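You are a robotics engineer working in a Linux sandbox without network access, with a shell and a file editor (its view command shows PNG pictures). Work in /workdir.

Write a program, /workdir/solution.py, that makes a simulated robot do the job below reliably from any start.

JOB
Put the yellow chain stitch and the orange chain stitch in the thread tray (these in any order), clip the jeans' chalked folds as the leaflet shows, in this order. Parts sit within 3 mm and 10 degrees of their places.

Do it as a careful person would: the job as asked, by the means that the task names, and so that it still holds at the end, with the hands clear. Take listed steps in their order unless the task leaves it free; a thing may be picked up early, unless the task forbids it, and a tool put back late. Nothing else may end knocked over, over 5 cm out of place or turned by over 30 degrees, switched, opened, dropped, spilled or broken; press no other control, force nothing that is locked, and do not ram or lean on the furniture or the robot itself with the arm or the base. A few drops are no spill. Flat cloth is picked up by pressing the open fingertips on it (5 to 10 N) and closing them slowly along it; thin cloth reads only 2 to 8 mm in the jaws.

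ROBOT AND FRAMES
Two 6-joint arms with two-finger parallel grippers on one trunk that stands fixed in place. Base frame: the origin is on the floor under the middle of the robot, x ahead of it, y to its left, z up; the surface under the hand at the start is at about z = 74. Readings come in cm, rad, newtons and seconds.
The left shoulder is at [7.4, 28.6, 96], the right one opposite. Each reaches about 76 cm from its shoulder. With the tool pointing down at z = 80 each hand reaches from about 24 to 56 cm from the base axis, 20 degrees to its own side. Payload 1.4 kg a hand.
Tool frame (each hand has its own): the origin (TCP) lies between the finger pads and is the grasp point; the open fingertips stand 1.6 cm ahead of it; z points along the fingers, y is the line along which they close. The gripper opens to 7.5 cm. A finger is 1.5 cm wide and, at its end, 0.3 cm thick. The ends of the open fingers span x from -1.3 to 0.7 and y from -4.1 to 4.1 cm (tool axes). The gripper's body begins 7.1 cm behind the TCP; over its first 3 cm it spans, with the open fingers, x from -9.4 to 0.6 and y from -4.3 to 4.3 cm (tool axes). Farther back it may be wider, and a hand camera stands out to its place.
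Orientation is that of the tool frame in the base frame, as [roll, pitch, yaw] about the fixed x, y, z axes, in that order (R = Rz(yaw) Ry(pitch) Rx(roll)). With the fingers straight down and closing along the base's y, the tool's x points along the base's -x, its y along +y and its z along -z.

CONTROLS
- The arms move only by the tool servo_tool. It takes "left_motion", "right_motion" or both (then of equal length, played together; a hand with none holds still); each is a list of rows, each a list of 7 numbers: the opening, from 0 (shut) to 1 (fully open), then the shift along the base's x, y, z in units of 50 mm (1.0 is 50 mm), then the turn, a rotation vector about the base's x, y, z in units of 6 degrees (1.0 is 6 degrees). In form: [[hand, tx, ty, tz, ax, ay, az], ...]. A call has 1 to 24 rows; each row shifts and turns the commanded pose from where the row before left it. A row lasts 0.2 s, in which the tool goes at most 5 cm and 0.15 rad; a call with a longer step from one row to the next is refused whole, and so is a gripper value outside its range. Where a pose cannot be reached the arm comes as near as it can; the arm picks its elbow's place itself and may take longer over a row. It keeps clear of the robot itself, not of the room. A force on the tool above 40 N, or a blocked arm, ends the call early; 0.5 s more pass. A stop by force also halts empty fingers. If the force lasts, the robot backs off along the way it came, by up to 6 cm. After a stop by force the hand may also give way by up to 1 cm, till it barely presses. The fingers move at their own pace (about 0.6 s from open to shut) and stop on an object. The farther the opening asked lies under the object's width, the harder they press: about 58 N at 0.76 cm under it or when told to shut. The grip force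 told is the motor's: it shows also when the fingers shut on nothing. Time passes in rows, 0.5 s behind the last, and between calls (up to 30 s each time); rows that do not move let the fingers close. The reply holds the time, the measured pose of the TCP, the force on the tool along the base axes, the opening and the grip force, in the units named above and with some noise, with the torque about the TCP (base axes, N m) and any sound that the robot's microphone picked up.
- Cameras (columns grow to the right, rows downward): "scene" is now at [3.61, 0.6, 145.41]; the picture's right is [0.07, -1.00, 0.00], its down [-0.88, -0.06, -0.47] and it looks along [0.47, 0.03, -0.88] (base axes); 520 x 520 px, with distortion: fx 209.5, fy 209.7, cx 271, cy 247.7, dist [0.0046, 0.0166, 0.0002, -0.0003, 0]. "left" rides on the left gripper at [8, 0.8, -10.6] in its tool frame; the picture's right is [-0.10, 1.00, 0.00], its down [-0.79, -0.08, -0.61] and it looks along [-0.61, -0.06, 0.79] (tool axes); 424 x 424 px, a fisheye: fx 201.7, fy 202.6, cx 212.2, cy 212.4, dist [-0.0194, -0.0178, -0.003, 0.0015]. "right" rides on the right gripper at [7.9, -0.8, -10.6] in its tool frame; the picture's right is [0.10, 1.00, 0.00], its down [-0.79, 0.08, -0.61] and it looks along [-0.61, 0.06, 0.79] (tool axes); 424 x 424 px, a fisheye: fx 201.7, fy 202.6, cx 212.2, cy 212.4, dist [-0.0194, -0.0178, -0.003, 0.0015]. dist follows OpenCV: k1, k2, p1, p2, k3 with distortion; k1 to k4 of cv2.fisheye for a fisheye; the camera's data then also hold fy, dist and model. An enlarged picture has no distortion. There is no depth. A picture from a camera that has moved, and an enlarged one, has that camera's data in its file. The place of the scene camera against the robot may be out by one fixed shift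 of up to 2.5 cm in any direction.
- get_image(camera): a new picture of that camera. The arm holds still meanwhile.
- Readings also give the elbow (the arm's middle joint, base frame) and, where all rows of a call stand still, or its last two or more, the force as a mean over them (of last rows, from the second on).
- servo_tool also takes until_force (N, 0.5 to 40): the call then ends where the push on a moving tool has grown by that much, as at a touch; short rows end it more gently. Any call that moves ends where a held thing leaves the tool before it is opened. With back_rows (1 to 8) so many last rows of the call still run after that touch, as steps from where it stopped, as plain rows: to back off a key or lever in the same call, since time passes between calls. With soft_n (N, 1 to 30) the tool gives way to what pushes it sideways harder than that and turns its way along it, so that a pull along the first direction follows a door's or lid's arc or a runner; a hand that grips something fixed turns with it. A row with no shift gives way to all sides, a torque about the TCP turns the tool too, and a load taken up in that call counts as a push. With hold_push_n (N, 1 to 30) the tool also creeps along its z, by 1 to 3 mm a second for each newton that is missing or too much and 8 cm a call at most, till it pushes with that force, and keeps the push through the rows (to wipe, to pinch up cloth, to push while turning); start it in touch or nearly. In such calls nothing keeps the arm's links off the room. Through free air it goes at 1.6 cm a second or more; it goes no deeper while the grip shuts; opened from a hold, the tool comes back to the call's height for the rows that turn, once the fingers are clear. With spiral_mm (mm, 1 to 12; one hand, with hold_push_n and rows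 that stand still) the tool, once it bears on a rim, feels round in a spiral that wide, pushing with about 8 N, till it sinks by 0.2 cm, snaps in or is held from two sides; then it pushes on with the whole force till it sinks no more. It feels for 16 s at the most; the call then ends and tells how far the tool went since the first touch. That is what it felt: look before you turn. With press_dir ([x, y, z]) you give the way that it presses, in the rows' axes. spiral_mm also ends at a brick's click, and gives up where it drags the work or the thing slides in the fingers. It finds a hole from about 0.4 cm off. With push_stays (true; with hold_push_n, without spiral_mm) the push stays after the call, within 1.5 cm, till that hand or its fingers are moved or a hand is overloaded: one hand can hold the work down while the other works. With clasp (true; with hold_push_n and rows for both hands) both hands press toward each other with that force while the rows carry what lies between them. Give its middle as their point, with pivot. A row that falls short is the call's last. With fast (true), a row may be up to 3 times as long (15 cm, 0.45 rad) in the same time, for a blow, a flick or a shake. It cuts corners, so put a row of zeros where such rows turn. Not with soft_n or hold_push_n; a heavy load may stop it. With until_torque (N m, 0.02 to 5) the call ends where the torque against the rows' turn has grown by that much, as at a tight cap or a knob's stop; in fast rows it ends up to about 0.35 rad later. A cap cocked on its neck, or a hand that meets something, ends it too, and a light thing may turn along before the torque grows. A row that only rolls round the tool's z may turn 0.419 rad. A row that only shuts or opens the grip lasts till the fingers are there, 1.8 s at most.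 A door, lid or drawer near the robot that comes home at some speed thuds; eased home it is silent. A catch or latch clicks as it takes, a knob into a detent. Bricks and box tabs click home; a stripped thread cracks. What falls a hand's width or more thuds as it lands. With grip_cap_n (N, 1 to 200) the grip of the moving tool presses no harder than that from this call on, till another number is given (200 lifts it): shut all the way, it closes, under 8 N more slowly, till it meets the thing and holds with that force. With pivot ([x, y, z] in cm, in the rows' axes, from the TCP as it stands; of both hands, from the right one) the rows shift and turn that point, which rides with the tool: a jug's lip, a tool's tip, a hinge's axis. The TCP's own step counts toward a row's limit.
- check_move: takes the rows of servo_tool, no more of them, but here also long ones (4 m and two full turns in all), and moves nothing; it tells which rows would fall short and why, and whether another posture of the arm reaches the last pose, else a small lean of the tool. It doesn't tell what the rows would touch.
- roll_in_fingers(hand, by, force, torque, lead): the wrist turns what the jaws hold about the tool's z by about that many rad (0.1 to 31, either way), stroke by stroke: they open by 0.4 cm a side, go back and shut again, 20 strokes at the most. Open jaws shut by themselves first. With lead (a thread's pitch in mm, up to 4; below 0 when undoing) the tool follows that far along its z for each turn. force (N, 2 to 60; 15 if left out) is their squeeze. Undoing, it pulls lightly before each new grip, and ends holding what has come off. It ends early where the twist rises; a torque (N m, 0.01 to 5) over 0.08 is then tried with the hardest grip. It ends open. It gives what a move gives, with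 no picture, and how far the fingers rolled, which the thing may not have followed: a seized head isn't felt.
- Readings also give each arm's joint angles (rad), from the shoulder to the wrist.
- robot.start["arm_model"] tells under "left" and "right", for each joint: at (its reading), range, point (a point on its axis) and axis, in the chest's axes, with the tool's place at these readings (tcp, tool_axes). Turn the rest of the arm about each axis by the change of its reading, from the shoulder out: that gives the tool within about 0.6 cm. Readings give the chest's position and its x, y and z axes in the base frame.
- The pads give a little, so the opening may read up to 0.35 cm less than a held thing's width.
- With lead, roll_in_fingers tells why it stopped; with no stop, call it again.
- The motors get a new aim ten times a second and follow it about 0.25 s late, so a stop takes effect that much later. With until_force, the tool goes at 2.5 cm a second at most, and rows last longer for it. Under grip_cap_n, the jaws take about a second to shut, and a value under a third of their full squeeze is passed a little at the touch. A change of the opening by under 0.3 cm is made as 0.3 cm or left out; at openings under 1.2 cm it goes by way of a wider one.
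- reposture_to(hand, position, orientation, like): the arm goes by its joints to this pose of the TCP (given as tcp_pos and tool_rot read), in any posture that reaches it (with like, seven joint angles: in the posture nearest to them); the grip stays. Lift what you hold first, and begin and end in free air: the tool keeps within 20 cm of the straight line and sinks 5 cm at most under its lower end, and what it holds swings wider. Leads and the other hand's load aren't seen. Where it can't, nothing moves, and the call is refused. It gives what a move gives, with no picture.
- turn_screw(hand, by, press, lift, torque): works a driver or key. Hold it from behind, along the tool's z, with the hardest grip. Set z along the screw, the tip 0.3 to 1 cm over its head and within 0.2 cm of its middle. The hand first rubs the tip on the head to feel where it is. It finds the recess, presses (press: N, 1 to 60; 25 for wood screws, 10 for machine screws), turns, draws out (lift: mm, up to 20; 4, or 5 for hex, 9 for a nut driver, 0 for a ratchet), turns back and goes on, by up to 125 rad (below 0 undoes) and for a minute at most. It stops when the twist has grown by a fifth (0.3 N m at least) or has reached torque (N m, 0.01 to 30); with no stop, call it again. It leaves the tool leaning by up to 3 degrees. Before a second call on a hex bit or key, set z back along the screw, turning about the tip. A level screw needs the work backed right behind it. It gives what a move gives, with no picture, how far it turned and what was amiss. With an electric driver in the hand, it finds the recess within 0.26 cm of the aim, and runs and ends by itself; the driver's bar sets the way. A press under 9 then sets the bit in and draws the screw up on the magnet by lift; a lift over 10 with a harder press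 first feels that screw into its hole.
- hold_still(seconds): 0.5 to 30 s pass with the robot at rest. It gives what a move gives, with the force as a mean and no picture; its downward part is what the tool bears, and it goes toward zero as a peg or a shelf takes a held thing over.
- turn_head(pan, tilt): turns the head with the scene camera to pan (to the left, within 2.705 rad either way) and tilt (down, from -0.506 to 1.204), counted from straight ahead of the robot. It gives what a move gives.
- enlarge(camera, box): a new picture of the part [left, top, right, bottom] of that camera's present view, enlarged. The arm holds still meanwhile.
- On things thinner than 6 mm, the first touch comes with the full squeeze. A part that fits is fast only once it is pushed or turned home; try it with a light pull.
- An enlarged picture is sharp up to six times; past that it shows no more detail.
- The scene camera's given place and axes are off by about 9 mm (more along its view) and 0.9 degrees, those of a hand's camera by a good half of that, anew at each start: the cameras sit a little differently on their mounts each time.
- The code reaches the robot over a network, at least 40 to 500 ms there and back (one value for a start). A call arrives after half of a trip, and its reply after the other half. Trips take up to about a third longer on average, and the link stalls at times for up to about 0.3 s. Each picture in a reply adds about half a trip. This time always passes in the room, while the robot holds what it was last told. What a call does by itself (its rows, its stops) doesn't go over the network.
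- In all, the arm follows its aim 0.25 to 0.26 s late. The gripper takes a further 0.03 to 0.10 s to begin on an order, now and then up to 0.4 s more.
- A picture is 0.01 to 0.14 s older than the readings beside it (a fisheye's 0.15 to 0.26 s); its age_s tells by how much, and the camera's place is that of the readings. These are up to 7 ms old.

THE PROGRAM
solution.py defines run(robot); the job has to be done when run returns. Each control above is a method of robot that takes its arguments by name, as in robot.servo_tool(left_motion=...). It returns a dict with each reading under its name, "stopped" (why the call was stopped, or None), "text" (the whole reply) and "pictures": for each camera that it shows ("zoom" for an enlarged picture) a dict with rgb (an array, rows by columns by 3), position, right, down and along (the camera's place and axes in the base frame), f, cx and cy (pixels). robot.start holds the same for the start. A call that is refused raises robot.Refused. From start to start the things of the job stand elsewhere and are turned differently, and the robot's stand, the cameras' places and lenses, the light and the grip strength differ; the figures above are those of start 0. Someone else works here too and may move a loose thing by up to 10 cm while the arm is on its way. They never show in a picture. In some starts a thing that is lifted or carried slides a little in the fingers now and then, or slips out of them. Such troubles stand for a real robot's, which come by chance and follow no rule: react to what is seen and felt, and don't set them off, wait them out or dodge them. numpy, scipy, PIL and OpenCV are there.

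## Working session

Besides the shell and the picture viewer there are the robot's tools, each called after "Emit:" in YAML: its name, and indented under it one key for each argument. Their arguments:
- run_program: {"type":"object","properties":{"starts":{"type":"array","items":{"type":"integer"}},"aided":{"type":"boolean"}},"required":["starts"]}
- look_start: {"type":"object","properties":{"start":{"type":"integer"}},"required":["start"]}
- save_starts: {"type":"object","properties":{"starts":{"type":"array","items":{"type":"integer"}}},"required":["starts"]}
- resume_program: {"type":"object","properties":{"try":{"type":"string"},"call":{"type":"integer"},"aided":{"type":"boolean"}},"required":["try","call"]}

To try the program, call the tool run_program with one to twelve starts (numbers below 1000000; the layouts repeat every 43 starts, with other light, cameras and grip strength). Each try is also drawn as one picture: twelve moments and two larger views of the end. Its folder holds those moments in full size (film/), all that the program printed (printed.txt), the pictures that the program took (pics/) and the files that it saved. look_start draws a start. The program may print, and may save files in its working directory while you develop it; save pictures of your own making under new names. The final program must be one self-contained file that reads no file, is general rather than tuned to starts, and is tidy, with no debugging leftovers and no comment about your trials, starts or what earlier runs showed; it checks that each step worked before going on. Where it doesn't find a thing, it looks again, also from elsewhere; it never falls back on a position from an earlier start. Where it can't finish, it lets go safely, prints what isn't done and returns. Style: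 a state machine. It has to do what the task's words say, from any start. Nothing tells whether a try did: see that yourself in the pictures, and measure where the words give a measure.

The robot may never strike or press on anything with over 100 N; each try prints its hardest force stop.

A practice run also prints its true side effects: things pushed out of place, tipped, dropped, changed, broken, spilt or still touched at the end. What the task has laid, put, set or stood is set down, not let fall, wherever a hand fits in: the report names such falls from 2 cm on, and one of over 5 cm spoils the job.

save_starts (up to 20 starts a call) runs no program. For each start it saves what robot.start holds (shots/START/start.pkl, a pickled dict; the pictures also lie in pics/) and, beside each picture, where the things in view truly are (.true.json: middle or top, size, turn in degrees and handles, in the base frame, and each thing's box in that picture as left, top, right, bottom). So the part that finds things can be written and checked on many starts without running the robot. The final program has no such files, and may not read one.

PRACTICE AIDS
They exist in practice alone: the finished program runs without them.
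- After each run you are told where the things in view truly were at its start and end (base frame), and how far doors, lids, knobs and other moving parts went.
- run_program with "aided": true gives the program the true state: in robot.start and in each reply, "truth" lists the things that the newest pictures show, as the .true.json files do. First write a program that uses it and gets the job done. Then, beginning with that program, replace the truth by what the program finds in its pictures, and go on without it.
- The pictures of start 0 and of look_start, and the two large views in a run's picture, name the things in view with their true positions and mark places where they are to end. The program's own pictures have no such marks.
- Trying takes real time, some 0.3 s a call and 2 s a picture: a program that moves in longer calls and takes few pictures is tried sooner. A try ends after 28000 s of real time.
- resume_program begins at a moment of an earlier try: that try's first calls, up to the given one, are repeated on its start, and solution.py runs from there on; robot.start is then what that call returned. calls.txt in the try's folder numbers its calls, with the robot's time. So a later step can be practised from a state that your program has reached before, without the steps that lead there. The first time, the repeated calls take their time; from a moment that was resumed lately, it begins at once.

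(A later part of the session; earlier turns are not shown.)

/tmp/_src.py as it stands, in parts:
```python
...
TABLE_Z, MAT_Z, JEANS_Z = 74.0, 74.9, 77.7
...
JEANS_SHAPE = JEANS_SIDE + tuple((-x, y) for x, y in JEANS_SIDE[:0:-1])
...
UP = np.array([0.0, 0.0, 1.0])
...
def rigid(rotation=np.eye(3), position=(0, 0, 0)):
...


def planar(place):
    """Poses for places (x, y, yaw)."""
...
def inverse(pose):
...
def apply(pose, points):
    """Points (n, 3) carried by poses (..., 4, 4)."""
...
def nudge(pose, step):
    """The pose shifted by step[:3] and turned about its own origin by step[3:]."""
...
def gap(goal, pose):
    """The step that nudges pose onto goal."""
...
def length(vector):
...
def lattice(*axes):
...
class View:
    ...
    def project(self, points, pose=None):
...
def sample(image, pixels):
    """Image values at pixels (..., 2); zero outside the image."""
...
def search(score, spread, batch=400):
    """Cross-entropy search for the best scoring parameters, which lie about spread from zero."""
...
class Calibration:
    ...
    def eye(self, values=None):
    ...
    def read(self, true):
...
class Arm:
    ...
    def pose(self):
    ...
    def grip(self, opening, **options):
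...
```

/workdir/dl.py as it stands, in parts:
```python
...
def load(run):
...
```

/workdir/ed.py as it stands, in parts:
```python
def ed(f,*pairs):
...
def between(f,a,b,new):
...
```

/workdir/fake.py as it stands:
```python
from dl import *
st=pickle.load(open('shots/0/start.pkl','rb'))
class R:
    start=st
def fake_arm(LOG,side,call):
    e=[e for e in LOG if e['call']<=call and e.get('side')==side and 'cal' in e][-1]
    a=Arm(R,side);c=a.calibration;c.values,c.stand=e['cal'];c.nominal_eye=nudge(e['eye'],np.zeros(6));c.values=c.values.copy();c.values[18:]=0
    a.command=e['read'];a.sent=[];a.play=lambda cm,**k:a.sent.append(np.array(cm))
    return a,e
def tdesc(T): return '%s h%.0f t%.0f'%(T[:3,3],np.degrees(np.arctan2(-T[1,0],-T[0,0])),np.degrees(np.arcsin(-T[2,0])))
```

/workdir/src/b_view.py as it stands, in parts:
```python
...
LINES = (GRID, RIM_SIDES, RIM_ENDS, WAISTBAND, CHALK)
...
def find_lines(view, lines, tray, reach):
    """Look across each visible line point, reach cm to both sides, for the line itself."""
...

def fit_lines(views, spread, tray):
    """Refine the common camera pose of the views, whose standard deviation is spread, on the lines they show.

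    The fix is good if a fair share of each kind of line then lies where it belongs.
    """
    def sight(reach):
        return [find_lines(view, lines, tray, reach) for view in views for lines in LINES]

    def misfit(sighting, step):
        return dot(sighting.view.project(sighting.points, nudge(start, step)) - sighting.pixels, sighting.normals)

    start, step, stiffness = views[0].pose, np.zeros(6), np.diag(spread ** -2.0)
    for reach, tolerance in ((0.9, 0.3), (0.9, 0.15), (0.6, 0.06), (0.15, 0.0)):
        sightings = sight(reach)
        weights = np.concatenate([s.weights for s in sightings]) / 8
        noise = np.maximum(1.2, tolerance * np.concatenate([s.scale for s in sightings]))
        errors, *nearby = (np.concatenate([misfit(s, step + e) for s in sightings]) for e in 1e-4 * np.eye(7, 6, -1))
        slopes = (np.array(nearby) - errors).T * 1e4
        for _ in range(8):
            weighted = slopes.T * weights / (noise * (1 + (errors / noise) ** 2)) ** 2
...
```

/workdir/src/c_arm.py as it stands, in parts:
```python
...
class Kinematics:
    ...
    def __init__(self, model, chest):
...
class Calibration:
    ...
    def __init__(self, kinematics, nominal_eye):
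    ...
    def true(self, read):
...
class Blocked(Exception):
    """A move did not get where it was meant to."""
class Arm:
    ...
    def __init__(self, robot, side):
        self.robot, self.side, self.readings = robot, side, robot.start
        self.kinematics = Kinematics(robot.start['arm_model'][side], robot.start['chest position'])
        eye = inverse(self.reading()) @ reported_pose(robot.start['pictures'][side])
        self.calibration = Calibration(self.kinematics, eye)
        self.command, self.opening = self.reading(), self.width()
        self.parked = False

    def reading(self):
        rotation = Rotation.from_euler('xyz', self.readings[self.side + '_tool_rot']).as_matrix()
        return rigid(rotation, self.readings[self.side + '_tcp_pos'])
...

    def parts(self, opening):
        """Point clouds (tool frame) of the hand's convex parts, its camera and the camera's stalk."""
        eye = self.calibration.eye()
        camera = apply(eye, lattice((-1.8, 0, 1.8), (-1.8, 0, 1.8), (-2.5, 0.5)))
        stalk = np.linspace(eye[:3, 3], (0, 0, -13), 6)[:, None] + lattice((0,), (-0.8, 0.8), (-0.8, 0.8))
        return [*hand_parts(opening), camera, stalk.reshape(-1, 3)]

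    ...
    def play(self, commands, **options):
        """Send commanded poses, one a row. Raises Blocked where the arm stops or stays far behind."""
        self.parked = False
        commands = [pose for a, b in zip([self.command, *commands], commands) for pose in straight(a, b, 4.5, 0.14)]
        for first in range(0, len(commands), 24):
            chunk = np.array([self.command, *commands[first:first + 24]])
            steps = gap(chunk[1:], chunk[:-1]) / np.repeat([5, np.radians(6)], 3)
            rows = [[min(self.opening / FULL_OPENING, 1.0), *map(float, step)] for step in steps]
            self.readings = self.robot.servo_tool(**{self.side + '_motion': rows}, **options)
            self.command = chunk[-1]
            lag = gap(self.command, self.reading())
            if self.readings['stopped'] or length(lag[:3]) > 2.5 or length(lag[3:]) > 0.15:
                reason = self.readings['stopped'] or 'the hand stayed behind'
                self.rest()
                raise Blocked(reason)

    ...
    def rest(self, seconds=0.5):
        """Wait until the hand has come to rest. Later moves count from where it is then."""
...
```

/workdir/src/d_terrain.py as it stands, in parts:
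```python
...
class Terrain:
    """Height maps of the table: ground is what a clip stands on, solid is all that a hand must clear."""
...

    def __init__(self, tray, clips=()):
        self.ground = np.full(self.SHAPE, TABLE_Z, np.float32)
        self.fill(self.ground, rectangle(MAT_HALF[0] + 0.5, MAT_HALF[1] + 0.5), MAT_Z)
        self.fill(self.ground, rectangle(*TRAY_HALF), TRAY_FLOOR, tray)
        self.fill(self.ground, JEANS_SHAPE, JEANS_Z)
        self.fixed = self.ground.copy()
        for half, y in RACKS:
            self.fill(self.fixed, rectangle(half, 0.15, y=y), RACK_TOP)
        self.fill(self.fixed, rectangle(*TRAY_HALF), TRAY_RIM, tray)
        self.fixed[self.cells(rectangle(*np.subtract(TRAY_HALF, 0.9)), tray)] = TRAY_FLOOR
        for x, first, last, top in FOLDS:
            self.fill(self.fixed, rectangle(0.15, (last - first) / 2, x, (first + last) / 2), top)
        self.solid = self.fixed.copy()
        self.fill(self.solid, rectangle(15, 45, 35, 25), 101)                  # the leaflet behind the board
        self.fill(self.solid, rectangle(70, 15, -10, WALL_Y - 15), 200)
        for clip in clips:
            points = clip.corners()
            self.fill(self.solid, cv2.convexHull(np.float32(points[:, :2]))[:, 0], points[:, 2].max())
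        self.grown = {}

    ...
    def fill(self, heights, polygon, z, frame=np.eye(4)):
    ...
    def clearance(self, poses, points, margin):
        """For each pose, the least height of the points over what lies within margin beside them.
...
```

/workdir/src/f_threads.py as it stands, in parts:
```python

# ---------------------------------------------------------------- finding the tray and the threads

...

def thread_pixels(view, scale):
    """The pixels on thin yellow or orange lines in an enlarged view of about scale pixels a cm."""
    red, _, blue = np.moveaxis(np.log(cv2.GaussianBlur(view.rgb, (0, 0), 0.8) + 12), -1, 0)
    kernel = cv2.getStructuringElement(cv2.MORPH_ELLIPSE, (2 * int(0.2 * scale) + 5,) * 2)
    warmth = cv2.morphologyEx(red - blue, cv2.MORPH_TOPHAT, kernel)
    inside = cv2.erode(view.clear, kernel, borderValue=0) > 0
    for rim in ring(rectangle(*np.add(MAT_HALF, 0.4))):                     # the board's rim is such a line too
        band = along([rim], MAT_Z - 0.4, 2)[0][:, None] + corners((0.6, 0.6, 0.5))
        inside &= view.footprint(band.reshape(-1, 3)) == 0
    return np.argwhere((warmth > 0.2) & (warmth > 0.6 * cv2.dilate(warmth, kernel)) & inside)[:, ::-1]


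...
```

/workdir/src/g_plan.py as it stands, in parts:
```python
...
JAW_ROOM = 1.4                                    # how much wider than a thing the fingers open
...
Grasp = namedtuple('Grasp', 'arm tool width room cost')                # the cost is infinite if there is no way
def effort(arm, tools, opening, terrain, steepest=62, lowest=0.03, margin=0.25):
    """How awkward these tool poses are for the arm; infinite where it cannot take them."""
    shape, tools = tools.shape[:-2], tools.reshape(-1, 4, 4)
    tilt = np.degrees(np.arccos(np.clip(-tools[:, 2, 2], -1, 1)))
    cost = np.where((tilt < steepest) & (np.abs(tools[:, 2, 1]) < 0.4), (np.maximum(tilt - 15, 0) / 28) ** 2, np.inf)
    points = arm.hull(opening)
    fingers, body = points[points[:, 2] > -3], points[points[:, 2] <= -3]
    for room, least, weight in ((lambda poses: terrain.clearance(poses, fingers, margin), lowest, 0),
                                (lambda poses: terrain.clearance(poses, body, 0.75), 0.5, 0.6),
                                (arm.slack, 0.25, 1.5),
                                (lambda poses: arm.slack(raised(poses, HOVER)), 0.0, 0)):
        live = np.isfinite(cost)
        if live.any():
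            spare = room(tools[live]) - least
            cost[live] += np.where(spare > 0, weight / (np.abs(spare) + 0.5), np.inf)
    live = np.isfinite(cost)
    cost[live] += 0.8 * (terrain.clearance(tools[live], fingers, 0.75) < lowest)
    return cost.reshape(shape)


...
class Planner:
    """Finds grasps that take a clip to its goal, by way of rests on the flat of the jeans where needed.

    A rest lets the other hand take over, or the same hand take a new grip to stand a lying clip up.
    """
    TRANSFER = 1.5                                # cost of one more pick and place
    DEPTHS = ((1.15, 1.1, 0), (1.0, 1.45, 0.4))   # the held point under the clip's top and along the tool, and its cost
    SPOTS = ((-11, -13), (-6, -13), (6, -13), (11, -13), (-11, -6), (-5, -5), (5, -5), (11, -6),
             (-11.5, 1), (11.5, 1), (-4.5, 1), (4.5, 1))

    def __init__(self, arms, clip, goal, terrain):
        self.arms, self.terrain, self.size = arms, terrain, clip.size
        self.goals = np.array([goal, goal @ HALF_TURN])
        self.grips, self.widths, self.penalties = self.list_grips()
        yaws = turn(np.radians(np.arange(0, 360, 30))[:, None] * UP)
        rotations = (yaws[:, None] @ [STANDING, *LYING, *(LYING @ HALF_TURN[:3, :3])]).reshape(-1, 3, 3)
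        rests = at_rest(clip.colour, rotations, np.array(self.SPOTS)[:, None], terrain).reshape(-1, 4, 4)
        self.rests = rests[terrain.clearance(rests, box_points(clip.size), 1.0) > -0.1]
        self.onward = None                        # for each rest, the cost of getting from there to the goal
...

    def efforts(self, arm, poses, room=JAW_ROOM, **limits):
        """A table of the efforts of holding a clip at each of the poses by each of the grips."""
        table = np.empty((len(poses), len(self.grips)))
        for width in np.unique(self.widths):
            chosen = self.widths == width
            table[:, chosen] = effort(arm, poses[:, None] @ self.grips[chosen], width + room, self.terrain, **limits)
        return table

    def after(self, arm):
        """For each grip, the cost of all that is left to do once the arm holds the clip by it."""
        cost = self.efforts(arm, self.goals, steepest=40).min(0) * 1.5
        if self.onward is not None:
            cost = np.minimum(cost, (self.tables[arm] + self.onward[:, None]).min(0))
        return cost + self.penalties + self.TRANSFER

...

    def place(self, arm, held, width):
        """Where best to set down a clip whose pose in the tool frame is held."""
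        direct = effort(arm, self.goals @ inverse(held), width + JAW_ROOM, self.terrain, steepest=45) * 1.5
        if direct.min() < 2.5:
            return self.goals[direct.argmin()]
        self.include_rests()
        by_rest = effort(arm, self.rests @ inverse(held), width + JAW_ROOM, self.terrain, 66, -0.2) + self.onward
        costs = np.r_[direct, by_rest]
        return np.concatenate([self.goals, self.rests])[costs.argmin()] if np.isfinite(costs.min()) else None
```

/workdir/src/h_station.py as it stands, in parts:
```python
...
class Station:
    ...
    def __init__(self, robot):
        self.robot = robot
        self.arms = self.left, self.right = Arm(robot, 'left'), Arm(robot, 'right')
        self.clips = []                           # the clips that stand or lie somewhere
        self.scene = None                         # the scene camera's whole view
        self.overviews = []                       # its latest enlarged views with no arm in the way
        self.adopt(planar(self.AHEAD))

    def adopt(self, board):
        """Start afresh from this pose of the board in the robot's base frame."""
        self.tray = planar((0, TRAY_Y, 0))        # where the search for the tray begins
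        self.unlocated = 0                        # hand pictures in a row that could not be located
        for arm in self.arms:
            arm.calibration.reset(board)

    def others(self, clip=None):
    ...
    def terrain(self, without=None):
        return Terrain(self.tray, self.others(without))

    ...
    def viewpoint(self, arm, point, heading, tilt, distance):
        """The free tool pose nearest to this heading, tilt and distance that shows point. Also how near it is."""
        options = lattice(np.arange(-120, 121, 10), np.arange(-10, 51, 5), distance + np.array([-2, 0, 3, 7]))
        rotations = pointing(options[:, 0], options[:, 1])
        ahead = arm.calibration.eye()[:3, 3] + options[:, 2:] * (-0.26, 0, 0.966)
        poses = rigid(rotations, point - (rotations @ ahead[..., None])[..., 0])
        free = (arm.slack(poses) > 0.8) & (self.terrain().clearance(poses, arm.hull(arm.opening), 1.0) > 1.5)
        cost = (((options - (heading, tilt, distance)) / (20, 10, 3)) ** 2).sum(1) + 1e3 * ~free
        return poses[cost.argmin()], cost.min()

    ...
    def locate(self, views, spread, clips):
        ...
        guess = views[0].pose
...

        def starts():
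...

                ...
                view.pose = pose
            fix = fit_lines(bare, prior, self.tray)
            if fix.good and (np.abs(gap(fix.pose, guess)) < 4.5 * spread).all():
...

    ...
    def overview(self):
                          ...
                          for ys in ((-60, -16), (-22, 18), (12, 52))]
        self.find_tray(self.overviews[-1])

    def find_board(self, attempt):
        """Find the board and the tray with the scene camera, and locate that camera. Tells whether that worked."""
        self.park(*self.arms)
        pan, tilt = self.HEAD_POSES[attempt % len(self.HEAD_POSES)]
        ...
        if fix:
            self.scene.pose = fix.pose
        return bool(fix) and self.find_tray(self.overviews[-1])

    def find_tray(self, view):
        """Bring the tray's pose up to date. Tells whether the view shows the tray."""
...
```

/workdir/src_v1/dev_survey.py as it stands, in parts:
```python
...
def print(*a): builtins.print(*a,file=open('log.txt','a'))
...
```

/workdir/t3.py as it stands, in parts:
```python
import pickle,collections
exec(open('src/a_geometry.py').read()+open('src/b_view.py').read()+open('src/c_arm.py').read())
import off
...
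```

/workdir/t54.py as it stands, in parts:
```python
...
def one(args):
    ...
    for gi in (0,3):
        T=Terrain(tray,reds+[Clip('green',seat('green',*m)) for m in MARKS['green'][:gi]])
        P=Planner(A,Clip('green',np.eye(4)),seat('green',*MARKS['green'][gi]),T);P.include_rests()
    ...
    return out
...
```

```bash
cd /workdir && awk '$1>=440 && $1<=530' runs/024_start12/log.txt | cut -c1-190; echo; awk '$1>=150 && $1<=210' runs/029_start91/log.txt | cut -c1-170 | grep -v "look\|strands"
```

```text
442   overview [165, 166, 167]
442   CHECK red [ 0.05 -4.73 79.97] S91/0 m0.96 placed 5 TRUE [ 0.1 -4.7 80. ] yaw 90 tilt 0
442 choose_clip t=670
442   grasp left [ -9.97 -28.55  78.35] h-61 t30 w 1.3 cost 4.2 cpu 0.2
442 reach_clip t=670
447   look left pics [168, 169] OK pred [-0.    0.09  0.01  0.09 -0.23  0.12] tries 1
447   hover green [ -9.68 -28.91  76.7 ] S29/0 m0.93 TRUE [ -9.7 -29.   76.7] yaw 29 tilt 0
447 grip_clip t=682
450   grip 0 -> 1.25 [-10.   -28.57  78.11] h-62 t30
450 carry_clip t=688
452   goal green [ 7.8 12.2 79.5] S90/0 m1.00
452 feed_clip t=696
455   look left pics [170, 171] OK pred [-0.06 -0.11  0.04 -0.02 -0.01 -0.18] tries 1
456   held [0.27 0.   1.37] change [ 0.01 -0.    0.09  0.02  1.92  0.01] green [ 7.59 11.96 81.1 ] S89/2 m0.99 TRUE [ 7.7 12.  81. ] yaw 89 tilt 0
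461 set_clip t=703
464   look left pics [173, 174] OK pred [ 0.06  0.09  0.04  0.04 -0.05  0.17] tries 1
465   held [-0.1   0.    1.31] change [ 0.26  0.    0.26  0.01 -2.75  0.02] green [ 8.57 12.21 80.25] S90/6 m0.55 TRUE [ 8.5 12.2 80. ] yaw 90 tilt 5
469 release_clip t=710
470   grip 2.7 -> 2.76 [ 4.69 12.46 80.8 ] h0 t27
471 check_clip t=713
474   look left pics [176, 177] OK pred [-0.02 -0.01 -0.04 -0.08  0.01 -0.03] tries 1
478   overview [178, 179, 180]
478   CHECK green [ 8.16 12.39 79.64] S89/11 m0.70 placed 5 TRUE [ 8.1 12.4 79.5] yaw 93 tilt 0
478 choose_clip t=719
478   grasp left [ 7.6  12.36 81.29] h-2 t29 w 1.3 cost 3.7 cpu 0.1
478 reach_clip t=719
482   look left pics [181, 182] OK pred [ 0.09 -0.06  0.32  0.06  0.6   0.36] tries 3
482   hover green [ 8.23 12.34 79.64] S91/11 m0.83 TRUE [ 8.1 12.4 79.5] yaw 93 tilt 0
482 grip_clip t=727
487   grip 0 -> 1.25 [ 7.65 12.39 81.44] h-2 t29
487 carry_clip t=735
488   goal green [ 7.8 12.2 79.5] S90/0 m1.00
488 feed_clip t=738
492   look left pics [183, 184] OK pred [-0.04 -0.07 -0.05  0.05 -0.01 -0.24] tries 1
493   held [0.48 0.   1.65] change [-0.11 -0.    0.15  0.05  5.4   0.04] green [ 7.72 12.01 81.43] S89/5 m0.93 TRUE [ 7.9 12.1 81.2] yaw 88 tilt 10
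501 set_clip t=750
504   look left pics [186, 187] OK pred [-0.02  0.01 -0.01 -0.01 -0.15  0.08] tries 1
505   held [ 0.3  -0.    1.49] change [ 0.09  0.    0.22  0.   -2.05  0.01] green [ 8.07 12.21 80.36] S90/3 m0.83 TRUE [ 8.2 12.3 80. ] yaw 89 tilt 5
517   EXC Blocked('the hand stayed behind')
517 recover t=764
518 carry_clip t=766
520   EXC Blocked('the hand stayed behind')
520 recover t=769
521 carry_clip t=771
522   goal green [ 7.8 12.2 79.5] S90/0 m1.00
522 feed_clip t=773
525   look left pics [189, 190] OK pred [ 0.01  0.07 -0.01 -0.06 -0.01  0.02] tries 1
526   held [0.45 0.   1.52] change [-0.12  0.   -0.09  0.01  4.62  0.01] green [ 7.62 12.2  81.33] S90/5 m0.96 TRUE [ 7.9 12.3 81. ] yaw 89 tilt 6

151   grip 3.2 -> 3.2 [-8.42 29.55 77.21] h0 t5
152 find_thread t=291
157 reach_thread t=297
161   grasp left [-1.05 14.75 79.46] h-83 t15 w 0.0 cost -3.6 cpu 0.4
161 pinch_thread t=301
167   grip 0 -> 0.46 [-0.34 14.69 79.26] h-83 t16
167 let_go t=313
168   grip 1.8599999999999999 -> 1.85 [-0.56 14.79 79.19] h-83 t16
169 find_thread t=316
175 reach_thread t=320
179   grasp left [-0.98 14.99 79.46] h-88 t15 w 0.0 cost -3.3 cpu 0.4
179 pinch_thread t=323
182   grip 0 -> 0.37 [-0.45 14.85 79.35] h-88 t16
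182 let_go t=332
183   grip 1.77 -> 1.79 [-0.69 15.02 79.32] h-88 t16
184 find_thread t=335
189 reach_thread t=338
193   grasp left [-0.95 14.89 79.42] h-106 t7 w 0.0 cost -3.7 cpu 0.4
193 pinch_thread t=342
200   grip 0 -> 0.65 [-0.38 14.67 79.46] h-106 t7
200 let_go t=355
201   grip 2.05 -> 2.04 [-0.9  14.95 79.25] h-106 t7
202 find_thread t=358
207 reach_thread t=361
```

```bash
cd /workdir && cat > t57.py <<'EOF'
import re,glob,sys,numpy as np
M=[(0,12-4.21*k) for k in range(5)]+[(x,y) for x in (7.8,-7.8) for y in (12.2,7.3)]
R=[]
for d in sorted(sum((glob.glob(a) for a in sys.argv[1:]),[])):
    for l in open(d+'/log.txt'):
        m=re.search(r'CHECK (\w+) \[(.*?)\] S(-?\d+)/(\d+) m([\d.]+) placed (\d+) TRUE \[(.*?)\] yaw (-?\d+) tilt (\d+)',l)
        if m:
            p=np.array(m[2].split(),float);t=np.array(m[7].split(),float);k=np.linalg.norm(np.array(M)-t[:2],axis=1).argmin()
            if np.linalg.norm(np.array(M[k])-t[:2])<1:
                e=p[:2]-M[k];et=t[:2]-M[k];R.append((*e,*et,float(m[5])))
                if abs(e[1])>.13 or abs(et[1])>.15 or float(m[5])<.8 or abs(e[0])>.2: print(d[5:],l.split()[0],m[1],k,e.round(2),et.round(2),m[3],m[4],m[5])
R=np.array(R);print(len(R),R.mean(0).round(3),R.std(0).round(3),(R[:,:2]-R[:,2:4]).std(0))
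EOF
python t57.py 'runs/031*' 'runs/02[5-9]*'
```

```text
025_start12 527 green 8 [0.06 0.16] [0.1 0.2] 90 1 0.94
025_start17 212 red 1 [0.06 0.14] [0.   0.21] 89 0 0.99
025_start17 422 green 7 [0.08 0.28] [0.  0.3] -92 1 0.92
025_start17 497 green 8 [ 0.06 -0.01] [0. 0.] 90 1 0.78
026_start12 454 green 5 [-0.03  0.13] [0.  0.1] 90 2 0.89
026_start12 568 green 8 [0.08 0.11] [0.1 0.2] 91 1 0.94
026_start55 543 green 8 [0.05 0.13] [0.1 0.2] 91 1 0.91
026_start56 256 red 1 [0.08 0.12] [0.   0.21] -88 1 0.95
026_start56 551 green 7 [0.07 0.15] [0.1 0.2] -89 1 0.91
026_start57 612 green 7 [0.06 0.18] [0.1 0.2] 91 0 0.90
026_start57 690 green 8 [0.05 0.18] [0.1 0.2] 91 1 0.94
026_start58 181 red 0 [0.02 0.17] [0.  0.2] 89 3 0.95
026_start58 477 green 6 [0.05 0.14] [0.  0.2] 91 1 0.94
026_start58 513 green 7 [0.07 0.17] [0.  0.2] 89 2 0.90
026_start59 303 red 3 [0.05 0.16] [0.   0.13] 91 1 0.94
026_start60 181 red 0 [0.05 0.14] [0.  0.1] 89 2 0.96
026_start60 217 red 1 [0.06 0.09] [0.   0.21] 89 1 0.99
026_start60 450 green 7 [0.07 0.15] [0.  0.2] -91 1 0.94
026_start98 333 red 3 [0.09 0.14] [0.   0.13] -89 0 0.95
026_start98 488 green 7 [0.1  0.18] [0.1 0.2] 91 1 0.93
027_start44 492 green 5 [0.01 0.11] [0.  0.2] 88 1 0.90
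027_start45 469 green 5 [0.07 0.14] [0.  0.1] 89 2 0.90
027_start45 593 green 7 [0.07 0.14] [0.  0.1] 89 1 0.91
027_start45 659 green 8 [0.06 0.12] [0.  0.2] 90 0 0.96
027_start46 243 red 1 [0.04 0.14] [0.   0.21] 88 1 0.95
027_start47 181 red 0 [-0.03  0.13] [0.  0.1] 91 2 0.95
027_start47 320 red 3 [0.03 0.15] [0.   0.13] 88 1 0.98
027_start47 661 green 7 [0.06 0.13] [0.  0.1] 91 1 0.92
027_start48 180 red 0 [0.05 0.13] [0.  0.2] 88 1 0.97
027_start48 221 red 1 [0.05 0.08] [0.   0.21] 89 1 0.98
027_start48 414 green 5 [0.07 0.11] [0.  0.2] 90 2 0.91
027_start48 451 green 6 [0.02 0.15] [0.  0.2] -91 1 0.97
027_start48 545 green 8 [0.06 0.11] [0.  0.2] 90 1 0.97
027_start50 179 red 0 [0.03 0.16] [0.  0.2] 90 3 0.94
027_start50 723 green 8 [0.04 0.15] [0.  0.2] -89 1 0.89
028_start87 307 red 1 [0.06 0.1 ] [0.   0.21] 88 1 0.97
028_start88 288 red 1 [0.06 0.13] [0.   0.21] 89 1 0.98
028_start89 286 red 0 [0.05 0.18] [0.  0.2] 90 3 0.95
028_start89 394 red 2 [0.03 0.13] [0.   0.22] 89 0 0.98
028_start91 273 red 0 [0.04 0.19] [0.  0.2] 87 3 0.93
028_start92 287 red 0 [0.05 0.16] [0.  0.1] 89 2 0.95
029_start86 311 red 0 [-0.05 -0.05] [0. 0.] -89 1 0.79
029_start86 351 red 1 [0.05 0.14] [0.   0.21] 90 0 0.97
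029_start86 427 red 3 [0.05 0.14] [0.   0.13] 89 0 0.97
029_start88 346 red 0 [0.02 0.18] [0.  0.2] 90 3 0.95
029_start89 368 red 0 [0.04 0.19] [0.  0.2] 90 3 0.94
029_start91 557 red 0 [0.63 0.08] [0.6 0. ] 87 2 0.66
029_start91 651 red 0 [0.39 0.12] [0.4 0.1] 87 3 0.60
029_start91 699 red 0 [0.41 0.08] [0.4 0. ] -93 2 0.60
029_start92 325 red 0 [0.05 0.17] [0.  0.2] 89 2 0.95
029_start93 258 red 0 [0.03 0.21] [0.  0.2] 90 2 0.95
031_start62 179 red 0 [0.03 0.22] [0.  0.2] 90 3 0.93
031_start62 413 green 5 [0.03 0.14] [0.  0.1] -91 2 0.91
031_start62 491 green 7 [0.06 0.21] [0.  0.2] -91 1 0.91
031_start64 217 red 1 [0.06 0.14] [0.   0.21] 91 0 0.95
031_start64 563 green 8 [0.04 0.13] [0.  0.2] -90 1 0.93
031_start65 306 red 2 [0.05 0.21] [0.   0.22] -90 1 0.96
031_start65 614 green 7 [0.06 0.26] [0.1 0.2] -89 1 0.90
031_start66 178 red 0 [0.03 0.22] [0.  0.2] 90 4 0.92
031_start66 253 red 1 [0.05 0.14] [0.   0.21] 89 1 0.98
031_start66 292 red 2 [0.06 0.15] [0.   0.22] 89 1 0.99
031_start66 511 green 7 [0.06 0.21] [0.  0.2] 90 2 0.93
031_start66 581 green 8 [0.04 0.09] [0.  0.1] -90 2 0.74
031_start66 626 green 8 [ 0.09 -0.06] [ 0.  -0.1] 92 2 0.71
031_start66 694 green 8 [0.11 0.  ] [0. 0.] 92 1 0.71
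031_start66 738 green 8 [-0.25  0.1 ] [-0.4  0. ] 91 1 0.74
031_start66 816 green 6 [0.51 0.06] [0.6 0.1] 92 1 0.75
031_start66 871 green 6 [ 0.48 -0.01] [0.6 0. ] 93 1 0.74
031_start66 912 green 6 [ 0.29 -0.01] [0.4 0. ] 92 1 0.69
031_start66 978 green 6 [0.37 0.01] [0.4 0. ] 92 1 0.70
031_start66 1040 green 6 [0.51 0.  ] [0.6 0. ] 92 1 0.75
031_start66 1088 green 6 [ 0.37 -0.01] [0.4 0. ] 92 1 0.70
031_start66 1146 green 6 [ 0.44 -0.02] [0.5 0. ] 93 1 0.74
031_start66 1192 green 6 [-0.04  0.04] [0.4 0. ] 92 11 0.47
031_start67 181 red 0 [0.04 0.16] [0.  0.2] 88 4 0.94
031_start67 409 green 5 [0.03 0.15] [0.1 0.2] 87 2 0.87
031_start67 483 green 7 [0.08 0.18] [0.1 0.2] 87 2 0.89
031_start67 556 green 8 [0.07 0.14] [0.1 0.2] 90 1 0.98
031_start68 262 red 2 [0.06 0.15] [0.   0.22] 89 1 0.98
031_start68 336 red 3 [0.07 0.17] [0.   0.23] 90 1 0.98
031_start68 519 green 7 [0.06 0.2 ] [0.  0.3] 91 1 0.92
031_start68 594 green 8 [0.05 0.03] [0.  0.1] 91 0 0.76
031_start69 182 red 0 [0.03 0.13] [0.  0.1] 89 3 0.94
031_start70 174 red 0 [0.04 0.15] [0.  0.2] 91 2 0.96
031_start70 456 green 7 [0.04 0.15] [0.  0.2] 90 1 0.91
031_start70 524 green 8 [0.08 0.14] [0.  0.2] 91 1 0.91
031_start72 467 green 7 [0.06 0.13] [0.  0.1] 90 0 0.90
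352 [0.052 0.066 0.025 0.079 0.939] [0.077 0.066 0.092 0.085 0.066] [0.04912559 0.04141378]
```

```bash
cd /workdir && awk '$1>=160 && $1<=179' runs/031_start62/log.txt | cut -c1-190 | grep -v "look\|overview"; echo;  awk '$1>=470 && $1<=491' runs/031_start62/log.txt | cut -c1-190 | grep -v "look\|overview"; echo; awk '$1>=595 && $1<=614' runs/031_start65/log.txt | cut -c1-190 | grep -v "look\|overview"
```

```text
160     shift [-0.02 -0.05 -0.45] -> [-0.02 11.71 82.71] lead [-0.02 -0.29 -0.12] F [0.1, -1.3, -0.3] w 1.05
160 set_clip t=261
164   held [0.49 0.   2.05] change [ 0.   -0.05 -0.07 -0.63  0.   -0.01] red [-0.03 12.1  80.64] S90/1 m0.96 TRUE [-0.1 12.1 80.8] yaw 90 tilt 1
165     shift [-0.   -0.07 -0.45] -> [-0.05 11.67 82.25] lead [-0.01 -0.01  0.02] F [1.4, 1.8, 0.6] w 1.05
166     shift [-0.   -0.03 -0.18] -> [-0.06 11.65 82.16] lead [ 0.   -0.03 -0.06] F [-0.1, 0.2, 1.0] w 1.05
167     shift [-0.  -0.  -0.9] -> [ 0.03 11.73 81.82] lead [-0.09 -0.11 -0.62] F [0.2, 0.1, 4.6] w 1.05
168     shift [-0.  -0.  -0.9] -> [ 0.06 11.72 81.79] lead [-0.12 -0.11 -1.48] F [1.0, 2.5, 7.3] w 1.05
169     shift [0.   0.   1.04] -> [-0.02 11.78 81.83] lead [-0.04 -0.16 -0.49] F [-0.7, -1.2, 2.5] w 1.05
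169 release_clip t=268
170   grip 2.5 -> 2.55 [-0.15 11.53 81.42] h90 t23
171 check_clip t=271
179   CHECK red [ 0.03 12.22 80.01] S90/3 m0.93 placed 0 TRUE [ 0.  12.2 80. ] yaw 90 tilt 0
179 choose_clip t=282
179   grasp left [ 0.09 12.45 82.25] h-89 t14 w 1.1 cost 2.0 cpu 0.1
179 reach_clip t=282

470     shift [ 0.03  0.04 -0.45] -> [-7.76 12.06 81.8 ] lead [-0.09 -0.02 -0.01] F [-0.9, -1.3, 0.6] w 1.06
471     shift [-0.07 -0.04 -0.15] -> [-7.69 12.08 81.76] lead [-0.22 -0.08 -0.11] F [3.0, 5.2, 0.9] w 1.06
471 set_clip t=655
476   held [ 0.35 -0.    1.54] change [ 0.   -0.05 -0.02 -0.45  0.   -0.01] green [-7.83 12.27 80.15] S-90/1 m0.60 TRUE [-7.9 12.4 80.2] yaw -90 tilt 2
477     shift [ 0.   -0.05 -0.45] -> [-7.87 12.08 81.42] lead [ 0.02 -0.03 -0.15] F [-0.5, -0.3, 0.2] w 1.06
478     shift [ 0.   -0.03 -0.35] -> [-7.82 12.02 81.04] lead [-0.03 -0.   -0.12] F [0.8, -0.2, 2.8] w 1.06
479     shift [-0.  -0.  -0.9] -> [-7.83 12.08 80.97] lead [-0.02 -0.06 -0.95] F [0.3, 0.3, 4.3] w 1.06
480     shift [0.   0.   0.66] -> [-7.82 12.07 81.01] lead [-0.03 -0.05 -0.32] F [-0.1, -0.1, 2.1] w 1.06
480 release_clip t=663
481   grip 2.5 -> 2.46 [-7.94 11.79 80.69] h90 t18
482 check_clip t=666
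491   CHECK green [-7.74 12.41 79.48] S-91/1 m0.91 placed 7 TRUE [-7.8 12.4 79.5] yaw -90 tilt 0
491 choose_clip t=677
491   grasp left [-7.72 12.47 81.23] h-91 t7 w 1.1 cost 2.1 cpu 0.1
491 reach_clip t=677

595     shift [ 0.03  0.05 -0.4 ] -> [-7.74 11.47 81.96] lead [0.04 0.01 0.22] F [-1.1, -2.1, -0.8] w 1.06
596     shift [-0.05  0.   -0.32] -> [-7.77 11.52 81.7 ] lead [ 0.02 -0.04  0.16] F [0.2, 0.8, 1.3] w 1.06
596 set_clip t=894
600   held [0.34 0.   1.7 ] change [ 0.    0.02 -0.04  0.05 -0.    0.  ] green [-7.82 12.26 80.12] S-90/1 m0.94 TRUE [-7.8 12.3 80.2] yaw 90 tilt 0
601     shift [ 0.   -0.07 -0.45] -> [-7.78 11.47 81.15] lead [-0.05 -0.01  0.1 ] F [1.5, 1.8, 0.2] w 1.06
602     shift [-0.  -0.  -0.9] -> [-7.77 11.57 80.93] lead [-0.06 -0.11 -0.59] F [1.9, 1.0, 2.5] w 1.06
603     shift [-0.  -0.  -0.9] -> [-7.8  11.62 80.87] lead [-0.03 -0.17 -1.43] F [1.3, 1.3, 5.0] w 1.06
604     shift [0. 0. 1.] -> [-7.84 11.64 80.9 ] lead [ 0.01 -0.18 -0.46] F [-8.5, -10.0, 2.5] w 1.06
604 release_clip t=900
605   grip 2.5 -> 2.47 [-7.72 11.64 81.  ] h90 t37
606 check_clip t=904
614   CHECK green [-7.74 12.46 79.48] S-89/1 m0.90 placed 7 TRUE [-7.7 12.4 79.5] yaw 90 tilt 0
614 choose_clip t=916
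614   grasp left [-7.72 12.61 81.23] h-89 t13 w 1.1 cost 2.1 cpu 0.1
614 reach_clip t=916
```

```bash
cd /workdir && cat > t58.py <<'EOF'
import re,glob,sys,numpy as np,collections
M=[(0,12-4.21*k) for k in range(5)]+[(x,y) for x in (7.8,-7.8) for y in (12.2,7.3)]
R=collections.defaultdict(list)
for d in sorted(sum((glob.glob(a) for a in sys.argv[1:]),[])):
    for l in open(d+'/log.txt'):
        m=re.search(r'grasp (\w+) .* w ([\d.]+)',l)
        if m: side,w=m[1],m[2]
        m=re.search(r'grip [\d.]+ -> [\d.]+ \[.*\] h(-?\d+) t(-?\d+)',l)
        if m: h,t=int(m[1]),int(m[2])
        m=re.search(r'held .* (red|green) \[(.*?)\] S.* TRUE \[(.*?)\]',l)
        if m: held=np.array(m[2].split(),float);heldt=np.array(m[3].split(),float)
        m=re.search(r'CHECK (\w+) \[(.*?)\] S(-?\d+)/(\d+) m([\d.]+) placed (\d+) TRUE \[(.*?)\] yaw (-?\d+) tilt (\d+)',l)
        if m:
            p=np.array(m[2].split(),float);t_=np.array(m[7].split(),float);k=np.linalg.norm(np.array(M)-t_[:2],axis=1).argmin()
            if np.linalg.norm(np.array(M[k])-t_[:2])<.35:
                R[side,int(round(h/90))*90,m[1]].append((p[1]-M[k][1],t_[1]-M[k][1],held[1]-M[k][1],heldt[1]-held[1],t))
for k in sorted(R):
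    r=np.array(R[k]);print(k,len(r),r.mean(0).round(3),r.std(0).round(3))
EOF
python t58.py 'runs/031*' 'runs/02[6-9]*'
```

```text
('left', -90, 'green') 35 [-3.0000e-03 -2.0000e-02 -1.9000e-02  1.3000e-02  1.4857e+01] [0.057 0.071 0.052 0.044 9.848]
('left', -90, 'red') 37 [-5.0000e-03 -2.4000e-02 -1.1000e-02 -1.8000e-02  1.6595e+01] [0.043 0.054 0.055 0.048 7.243]
('left', 0, 'green') 22 [5.0000e-02 7.3000e-02 4.8000e-02 2.9000e-02 3.0864e+01] [0.045 0.054 0.045 0.038 4.403]
('left', 0, 'red') 4 [3.500e-02 6.300e-02 6.000e-02 2.800e-02 3.375e+01] [0.023 0.048 0.027 0.035 5.804]
('left', 90, 'green') 1 [ -0.02   0.     0.02  -0.02 -18.  ] [0. 0. 0. 0. 0.]
('left', 90, 'red') 7 [-1.1000e-02  1.0000e-03  2.9000e-02 -2.7000e-02 -2.6143e+01] [0.046 0.054 0.06  0.01  6.105]
('right', -90, 'green') 2 [  0.115   0.15    0.      0.05  -18.5  ] [0.035 0.05  0.01  0.04  0.5  ]
('right', -90, 'red') 2 [ 5.0e-02  4.0e-02  1.5e-02  2.5e-02 -3.1e+01] [2.e-02 0.e+00 5.e-03 5.e-03 6.e+00]
('right', 0, 'green') 6 [1.0500e-01 1.5000e-01 4.7000e-02 3.7000e-02 3.7333e+01] [0.051 0.05  0.035 0.038 0.745]
('right', 0, 'red') 6 [ 1.1800e-01  1.0800e-01  5.3000e-02 -1.2000e-02  3.8667e+01] [0.049 0.083 0.048 0.027 0.745]
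('right', 90, 'green') 51 [ 0.11   0.133  0.049  0.037 22.196] [0.055 0.062 0.055 0.046 9.503]
('right', 90, 'red') 148 [ 0.09   0.115  0.033  0.035 21.649] [0.047 0.058 0.044 0.037 8.307]
```

```bash
cd /workdir && cat > /tmp/fj.py <<'EOF'


def follow_jeans(view, before, jeans):
    """The jeans' pose in view, by the pattern of their cloth. The view before shows them at the pose jeans."""
    def pattern(picture):
        brightness = picture.log.mean(2)
        return cv2.GaussianBlur(brightness, (0, 0), 1.2) - cv2.GaussianBlur(brightness, (0, 0), 6)

    def likeness(places):
        difference = sample(image, view.project(spots, inverse(planar(places)) @ view.pose)) - known
        return -np.minimum(np.abs(difference), np.abs(known)).sum(-1) * 5

    spots = apply(jeans, lattice(np.arange(-13.5, 13.5, 0.25), np.arange(-17, 15, 0.25), (JEANS_Z,)))
    known, image = sample(pattern(before), before.project(spots)), pattern(view)
    marked = np.argsort(np.abs(known))[-3000::2]
    spots, known = spots[marked], known[marked]
    return planar(search(likeness, np.array([0.4, 0.4, 0.03]), 100)) @ jeans
EOF
cat > t59.py <<'EOF'
from dl import *
exec(open('/tmp/fj.py').read())
for run in sys.argv[1:]:
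    LOG,views=load(run);O=[e for e in LOG if len(e['n'])==3 and 'side' not in e]
    ref=views(O[0])[1];ref.pose=O[1]['pose'];res=[];t0=time.time()
    for e in O[1:]:
        v=views(e)[1];g=gap(follow_jeans(v,ref,np.eye(4)),np.eye(4))[[0,1,5]]*(1,1,57.3)
        t=[np.r_[(np.array(t['centre'])-e['B'])[:2]-(0,-1.5),t['yaw']+90] for t in e['truth'] if 'jeans on' in t['name']]
        res.append(g)
        if (np.abs(g)>(.05,.05,.2)).any(): print(' ',e['call'],g,t)
    print(run,len(O),np.abs(res).max(0),'%.2fs'%((time.time()-t0)/len(O)))
EOF
python t59.py runs/031_start66 runs/029_start91 runs/024_start12 runs/031_start6[1-5] runs/031_start7*
```

```text
  738 [-0.3  -0.22  1.01] []
  741 [-0.29 -0.23  0.98] []
  744 [-0.3  -0.23  0.99] []
  816 [-0.29 -0.23  0.98] []
  871 [-0.3  -0.23  1.01] []
  912 [-0.3  -0.23  1.01] []
  915 [-0.3  -0.23  1.01] []
  978 [-0.3  -0.24  1.01] []
  1040 [-0.3  -0.23  1.03] []
  1088 [-0.3  -0.23  1.04] []
  1146 [-0.31 -0.23  1.03] []
  1192 [-0.31 -0.23  1.05] []
  1195 [-0.32 -0.23  1.04] []
runs/031_start66 37 [0.32 0.24 1.05] 0.08s
  259 [-0.22  0.04  0.96] [array([-0.2,  0. ,  1. ])]
  294 [-0.22  0.04  0.99] [array([-0.2,  0. ,  1. ])]
  316 [-0.22  0.04  0.97] [array([-0.2,  0. ,  1. ])]
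  423 [-0.22  0.04  0.98] []
  439 [-0.22  0.04  0.98] []
  482 [-0.22  0.04  0.98] []
  511 [-0.22  0.04  0.98] [array([-0.2,  0. ,  1. ])]
  557 [-0.23  0.04  0.99] [array([-0.2,  0. ,  1. ])]
  560 [-0.22  0.04  0.99] [array([-0.2,  0. ,  1. ])]
  574 [-0.23  0.04  0.99] [array([-0.2,  0. ,  1. ])]
  651 [-0.22  0.04  0.97] [array([-0.2,  0. ,  1. ])]
  654 [-0.23  0.04  0.96] [array([-0.2,  0. ,  1. ])]
  699 [-0.22  0.04  0.98] [array([-0.2,  0. ,  1. ])]
  702 [-0.23  0.05  1.  ] [array([-0.2,  0. ,  1. ])]
runs/029_start91 15 [0.23 0.05 1.  ] 0.08s
  478 [-0.25  0.02  1.2 ] []
  551 [-0.31  0.04  1.42] []
  592 [-0.32  0.04  1.41] []
  635 [-0.33  0.04  1.44] []
  674 [-0.33  0.04  1.45] []
  717 [-0.34  0.04  1.44] []
  758 [-0.34  0.04  1.44] []
  802 [-0.35  0.05  1.48] []
  842 [-0.34  0.05  1.47] []
  883 [-0.35  0.04  1.49] []
  921 [-0.35  0.05  1.48] []
  959 [-0.35  0.04  1.49] []
runs/024_start12 22 [0.35 0.05 1.49] 0.08s
runs/031_start61 29 [0.03 0.01 0.06] 0.08s
runs/031_start62 24 [0.01 0.01 0.04] 0.08s
runs/031_start63 19 [0.01 0.01 0.04] 0.09s
runs/031_start64 14 [0.02 0.   0.04] 0.09s
runs/031_start65 19 [0.01 0.01 0.05] 0.09s
runs/031_start70 14 [0.   0.   0.05] 0.08s
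runs/031_start71 14 [0.02 0.01 0.06] 0.08s
runs/031_start72 13 [0.01 0.01 0.05] 0.07s
```

```bash
cd /workdir && cat ed.py && python - <<'EOF'
from ed import *
# ---- jeans pose
ed('b_view.py','''def fit_lines(views, spread, tray):''','''def fit_lines(views, spread, tray, jeans):''',
'''        return [find_lines(view, lines, tray, reach) for view in views for lines in LINES]
''','''        return [find_lines(view, lines, tray, reach) for view in views for lines in kinds]
''','''    start, step, stiffness = views[0].pose''','''    kinds = [lines._replace(points=apply(jeans, lines.points)) if lines.on_jeans else lines for lines in LINES]
    start, step, stiffness = views[0].pose''')
ed('d_terrain.py','def __init__(self, tray, clips=()):','def __init__(self, tray, jeans, clips):',
'self.fill(self.ground, JEANS_SHAPE, JEANS_Z)','self.fill(self.ground, JEANS_SHAPE, JEANS_Z, jeans)',
'(first + last) / 2), top)','(first + last) / 2), top, jeans)')
ed('f_threads.py','finding the tray and the threads','finding the tray, the jeans and the threads',
'''

def thread_pixels(''',open('/tmp/fj.py').read().rstrip('\n').replace('\n\ndef','\n\ndef',1)+'''


def thread_pixels(''')
ed('h_station.py','''        self.adopt(planar(self.AHEAD))
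''','''        self.jeans = np.eye(4)                    # how the jeans have been moved on the board
        self.adopt(planar(self.AHEAD))
''','''        self.unlocated = 0                        # hand''','''        self.jeans_seen = None                    # a located scene view of the jeans, and their pose in it
        self.unlocated = 0                        # hand''',
'Terrain(self.tray, self.others(without))','Terrain(self.tray, self.jeans, self.others(without))',
'fit_lines(bare, prior, self.tray)','fit_lines(bare, prior, self.tray, self.jeans)',
'''        self.find_tray(self.overviews[-1])

''','''        self.find_tray(self.overviews[-1])
        if self.jeans_seen:
            self.jeans = follow_jeans(self.overviews[1], *self.jeans_seen)

''','''            self.scene.pose = fix.pose
''','''            self.scene.pose, self.jeans_seen = fix.pose, (self.overviews[1], self.jeans)
''',
'''        cost = (((options - (heading, tilt, distance)) / (20, 10, 3)) ** 2).sum(1) + 1e3 * ~free
''','''        cost = (((options - (heading, tilt, distance)) / (20, 10, 3)) ** 2).sum(1) + 1e3 * ~free + 4 * arm.shyness(poses)
''')
# ---- setbacks
ed('c_arm.py','''        self.parked = False

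    def reading''','''        self.parked = False
        self.setbacks = []                        # tool poses at which something went wrong

    def reading''','''    def parts(self, opening):''','''    def shyness(self, poses):
        """How many setbacks the hand has had near each of the poses."""
        return sum(length(gap(poses, pose) / (2.5, 2.5, 6, 0.35, 0.35, 0.35)) < 1 for pose in self.setbacks)

    def parts(self, opening):''','''                self.rest()
                raise Blocked(reason)''','''                self.setbacks.append(self.calibration.true(commands[-1]))
                self.rest()
                raise Blocked(reason)''')
ed('g_plan.py','''    cost[live] += 0.8 * (terrain.clearance(tools[live], fingers, 0.75) < lowest)
''','''    if live.any():
        cost[live] += 0.8 * (terrain.clearance(tools[live], fingers, 0.75) < lowest) + 1.5 * arm.shyness(tools[live])
''','self.efforts(arm, self.goals, steepest=40)','self.efforts(arm, self.goals, steepest=55)','self.terrain, steepest=45) * 1.5','self.terrain) * 1.5')
EOF
sed -n 20,50p src/f_threads.py
```

```text
def ed(f,*pairs):
    f='/workdir/src/'+f;s=open(f).read()
    for a,b in zip(pairs[::2],pairs[1::2]):
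        assert s.count(a)==1,(s.count(a),a)
        s=s.replace(a,b)
    open(f,'w').write(s)
def between(f,a,b,new):
    f='/workdir/src/'+f;s=open(f).read();assert s.count(a)==1,a
    i=s.index(a);j=s.index(b,i+1) if b else len(s)
    open(f,'w').write(s[:i]+new+s[j:])
        return None
    paleness = np.tanh(6 * (level - green) / (white - green) - 3)
    walls = [spots + (camera - spots) * height / (camera[2] - MAT_Z) for height in (1.0, TRAY_RIM - MAT_Z)]

    def covered(places):
        outside = np.minimum(*(beyond_rim(points, tray @ planar(places)) for points in walls))
        return np.clip(0.5 - outside, 0, 1) @ paleness

    place = search(covered, np.array([5, 5, 0.25]), 200)
    if covered(place) < 250:
        return None
    return tray @ planar(place) if covered(place) > covered(np.zeros(3)) + 25 else tray


def follow_jeans(view, before, jeans):
    """The jeans' pose in view, by the pattern of their cloth. The view before shows them at the pose jeans."""
    def pattern(picture):
        brightness = picture.log.mean(2)
        return cv2.GaussianBlur(brightness, (0, 0), 1.2) - cv2.GaussianBlur(brightness, (0, 0), 6)

    def likeness(places):
        difference = sample(image, view.project(spots, inverse(planar(places)) @ view.pose)) - known
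        return -np.minimum(np.abs(difference), np.abs(known)).sum(-1) * 5

    spots = apply(jeans, lattice(np.arange(-13.5, 13.5, 0.25), np.arange(-17, 15, 0.25), (JEANS_Z,)))
    known, image = sample(pattern(before), before.project(spots)), pattern(view)
    marked = np.argsort(np.abs(known))[-3000::2]
    spots, known = spots[marked], known[marked]
    return planar(search(likeness, np.array([0.4, 0.4, 0.03]), 100)) @ jeans
```

```bash
cd /workdir && python - <<'EOF'
from ed import *
between('g_plan.py','    def efforts(self','    def place(self','''    def efforts(self, arm, tools, room=JAW_ROOM, **limits):
        """The efforts for a table of tool poses that has a column for each grip."""
        table = np.empty(tools.shape[:2])
        for width in np.unique(self.widths):
            chosen = self.widths == width
            table[:, chosen] = effort(arm, tools[:, chosen], width + room, self.terrain, **limits)
        return table

    def after(self, arm):
        """For each grip, the cost of all that is left to do once the arm holds the clip by it."""
        cost = self.efforts(arm, self.goals[:, None] @ self.grips, steepest=55).min(0) * 1.5
        if self.onward is not None:
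            cost = np.minimum(cost, (self.tables[arm] + self.onward[:, None]).min(0))
        return cost + self.penalties + self.TRANSFER

    def include_rests(self):
        if self.onward is None:
            self.tables = {arm: self.efforts(arm, self.rests[:, None] @ self.grips) for arm in self.arms}
            for _ in range(3):
                self.onward = np.min([(self.tables[arm] + self.after(arm)).min(1) for arm in self.arms], 0)

    def pick(self, pose):
        """The best way to take hold of the clip at pose.

        In an awkward spot the fingers come askew and turn the clip as they close, or open less and brush past edges.
        """
        pads = rigid(position=(0.1, 0, 1.3))
        square, (twist, roll) = pose @ self.grips @ pads, self.SLANTS.T[..., None]
        slants = np.radians(twist[..., None] * UP + roll[..., None] * np.cross(square[:, :3, 1], UP))
        tools = nudge(square, np.concatenate([0 * slants, slants], -1)) @ inverse(pads)
        askew = (np.abs(twist) / 3 + np.abs(roll) / 2) * self.widths
        options = []
        for arm in self.arms:
            after = self.after(arm) + askew
            for room, margin, penalty in ((JAW_ROOM, 0.25, 0), (JAW_ROOM / 2, -0.25, 15 + askew)):
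                costs = self.efforts(arm, tools, room, margin=margin) + after + penalty
                best = np.unravel_index(costs.argmin(), costs.shape)
                options.append(Grasp(arm, tools[best], self.widths[best[1]], room, costs[best]))
        return min(options, key=lambda grasp: grasp.cost)

''')
ed('g_plan.py','''             (-11.5, 1), (11.5, 1), (-4.5, 1), (4.5, 1))
''','''             (-11.5, 1), (11.5, 1), (-4.5, 1), (4.5, 1))
    SLANTS = lattice((0, -14, 14, -28, 28), (0, -12, 12))      # degrees about the vertical, and about a level line
''')
EOF
sed -i 's/Terrain(tray,reds/Terrain(tray,np.eye(4),reds/' t54.py; time OMP_NUM_THREADS=1 OPENBLAS_NUM_THREADS=1 python t54.py
```

```text
stand
35.5 ['0/0/29', '0/0/33', '0/0/29', '0/0/32', '0/0/35']
40.5 ['0/0/33', '0/0/24', '0/0/35', '0/0/33', '0/0/32']
45.5 ['0/0/31', '0/0/33', '0/0/35', '0/0/33', '0/0/32']
50.5 ['0/0/30', '0/0/30', '0/0/33', '0/0/34', '0/0/35']
55.5 ['0/0/31', '0/0/35', '0/0/33', '0/0/29', '0/0/34']
edge
35.5 ['0/0/40', '0/3/40', '2/3/40', '2/1/40', '2/3/40']
40.5 ['0/0/40', '0/0/40', '0/0/40', '0/0/40', '0/0/40']
45.5 ['0/0/40', '0/0/40', '0/0/40', '0/0/40', '0/0/40']
50.5 ['0/0/40', '0/1/40', '0/0/40', '0/0/40', '0/0/40']
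55.5 ['1/5/40', '3/4/40', '0/0/40', '1/4/40', '1/0/40']
lie
35.5 ['0/0/24', '0/3/27', '0/0/29', '0/3/27', '0/0/27']
40.5 ['0/1/29', '0/1/26', '0/1/33', '0/1/25', '0/0/30']
45.5 ['0/3/22', '0/0/30', '0/1/29', '0/2/27', '0/0/28']
50.5 ['0/0/21', '0/1/28', '0/3/30', '1/0/24', '0/1/22']
55.5 ['0/3/23', '1/3/30', '0/1/25', '0/2/23', '1/1/24']
real	5m3.666s
user	9m7.571s
sys	0m26.234s
```

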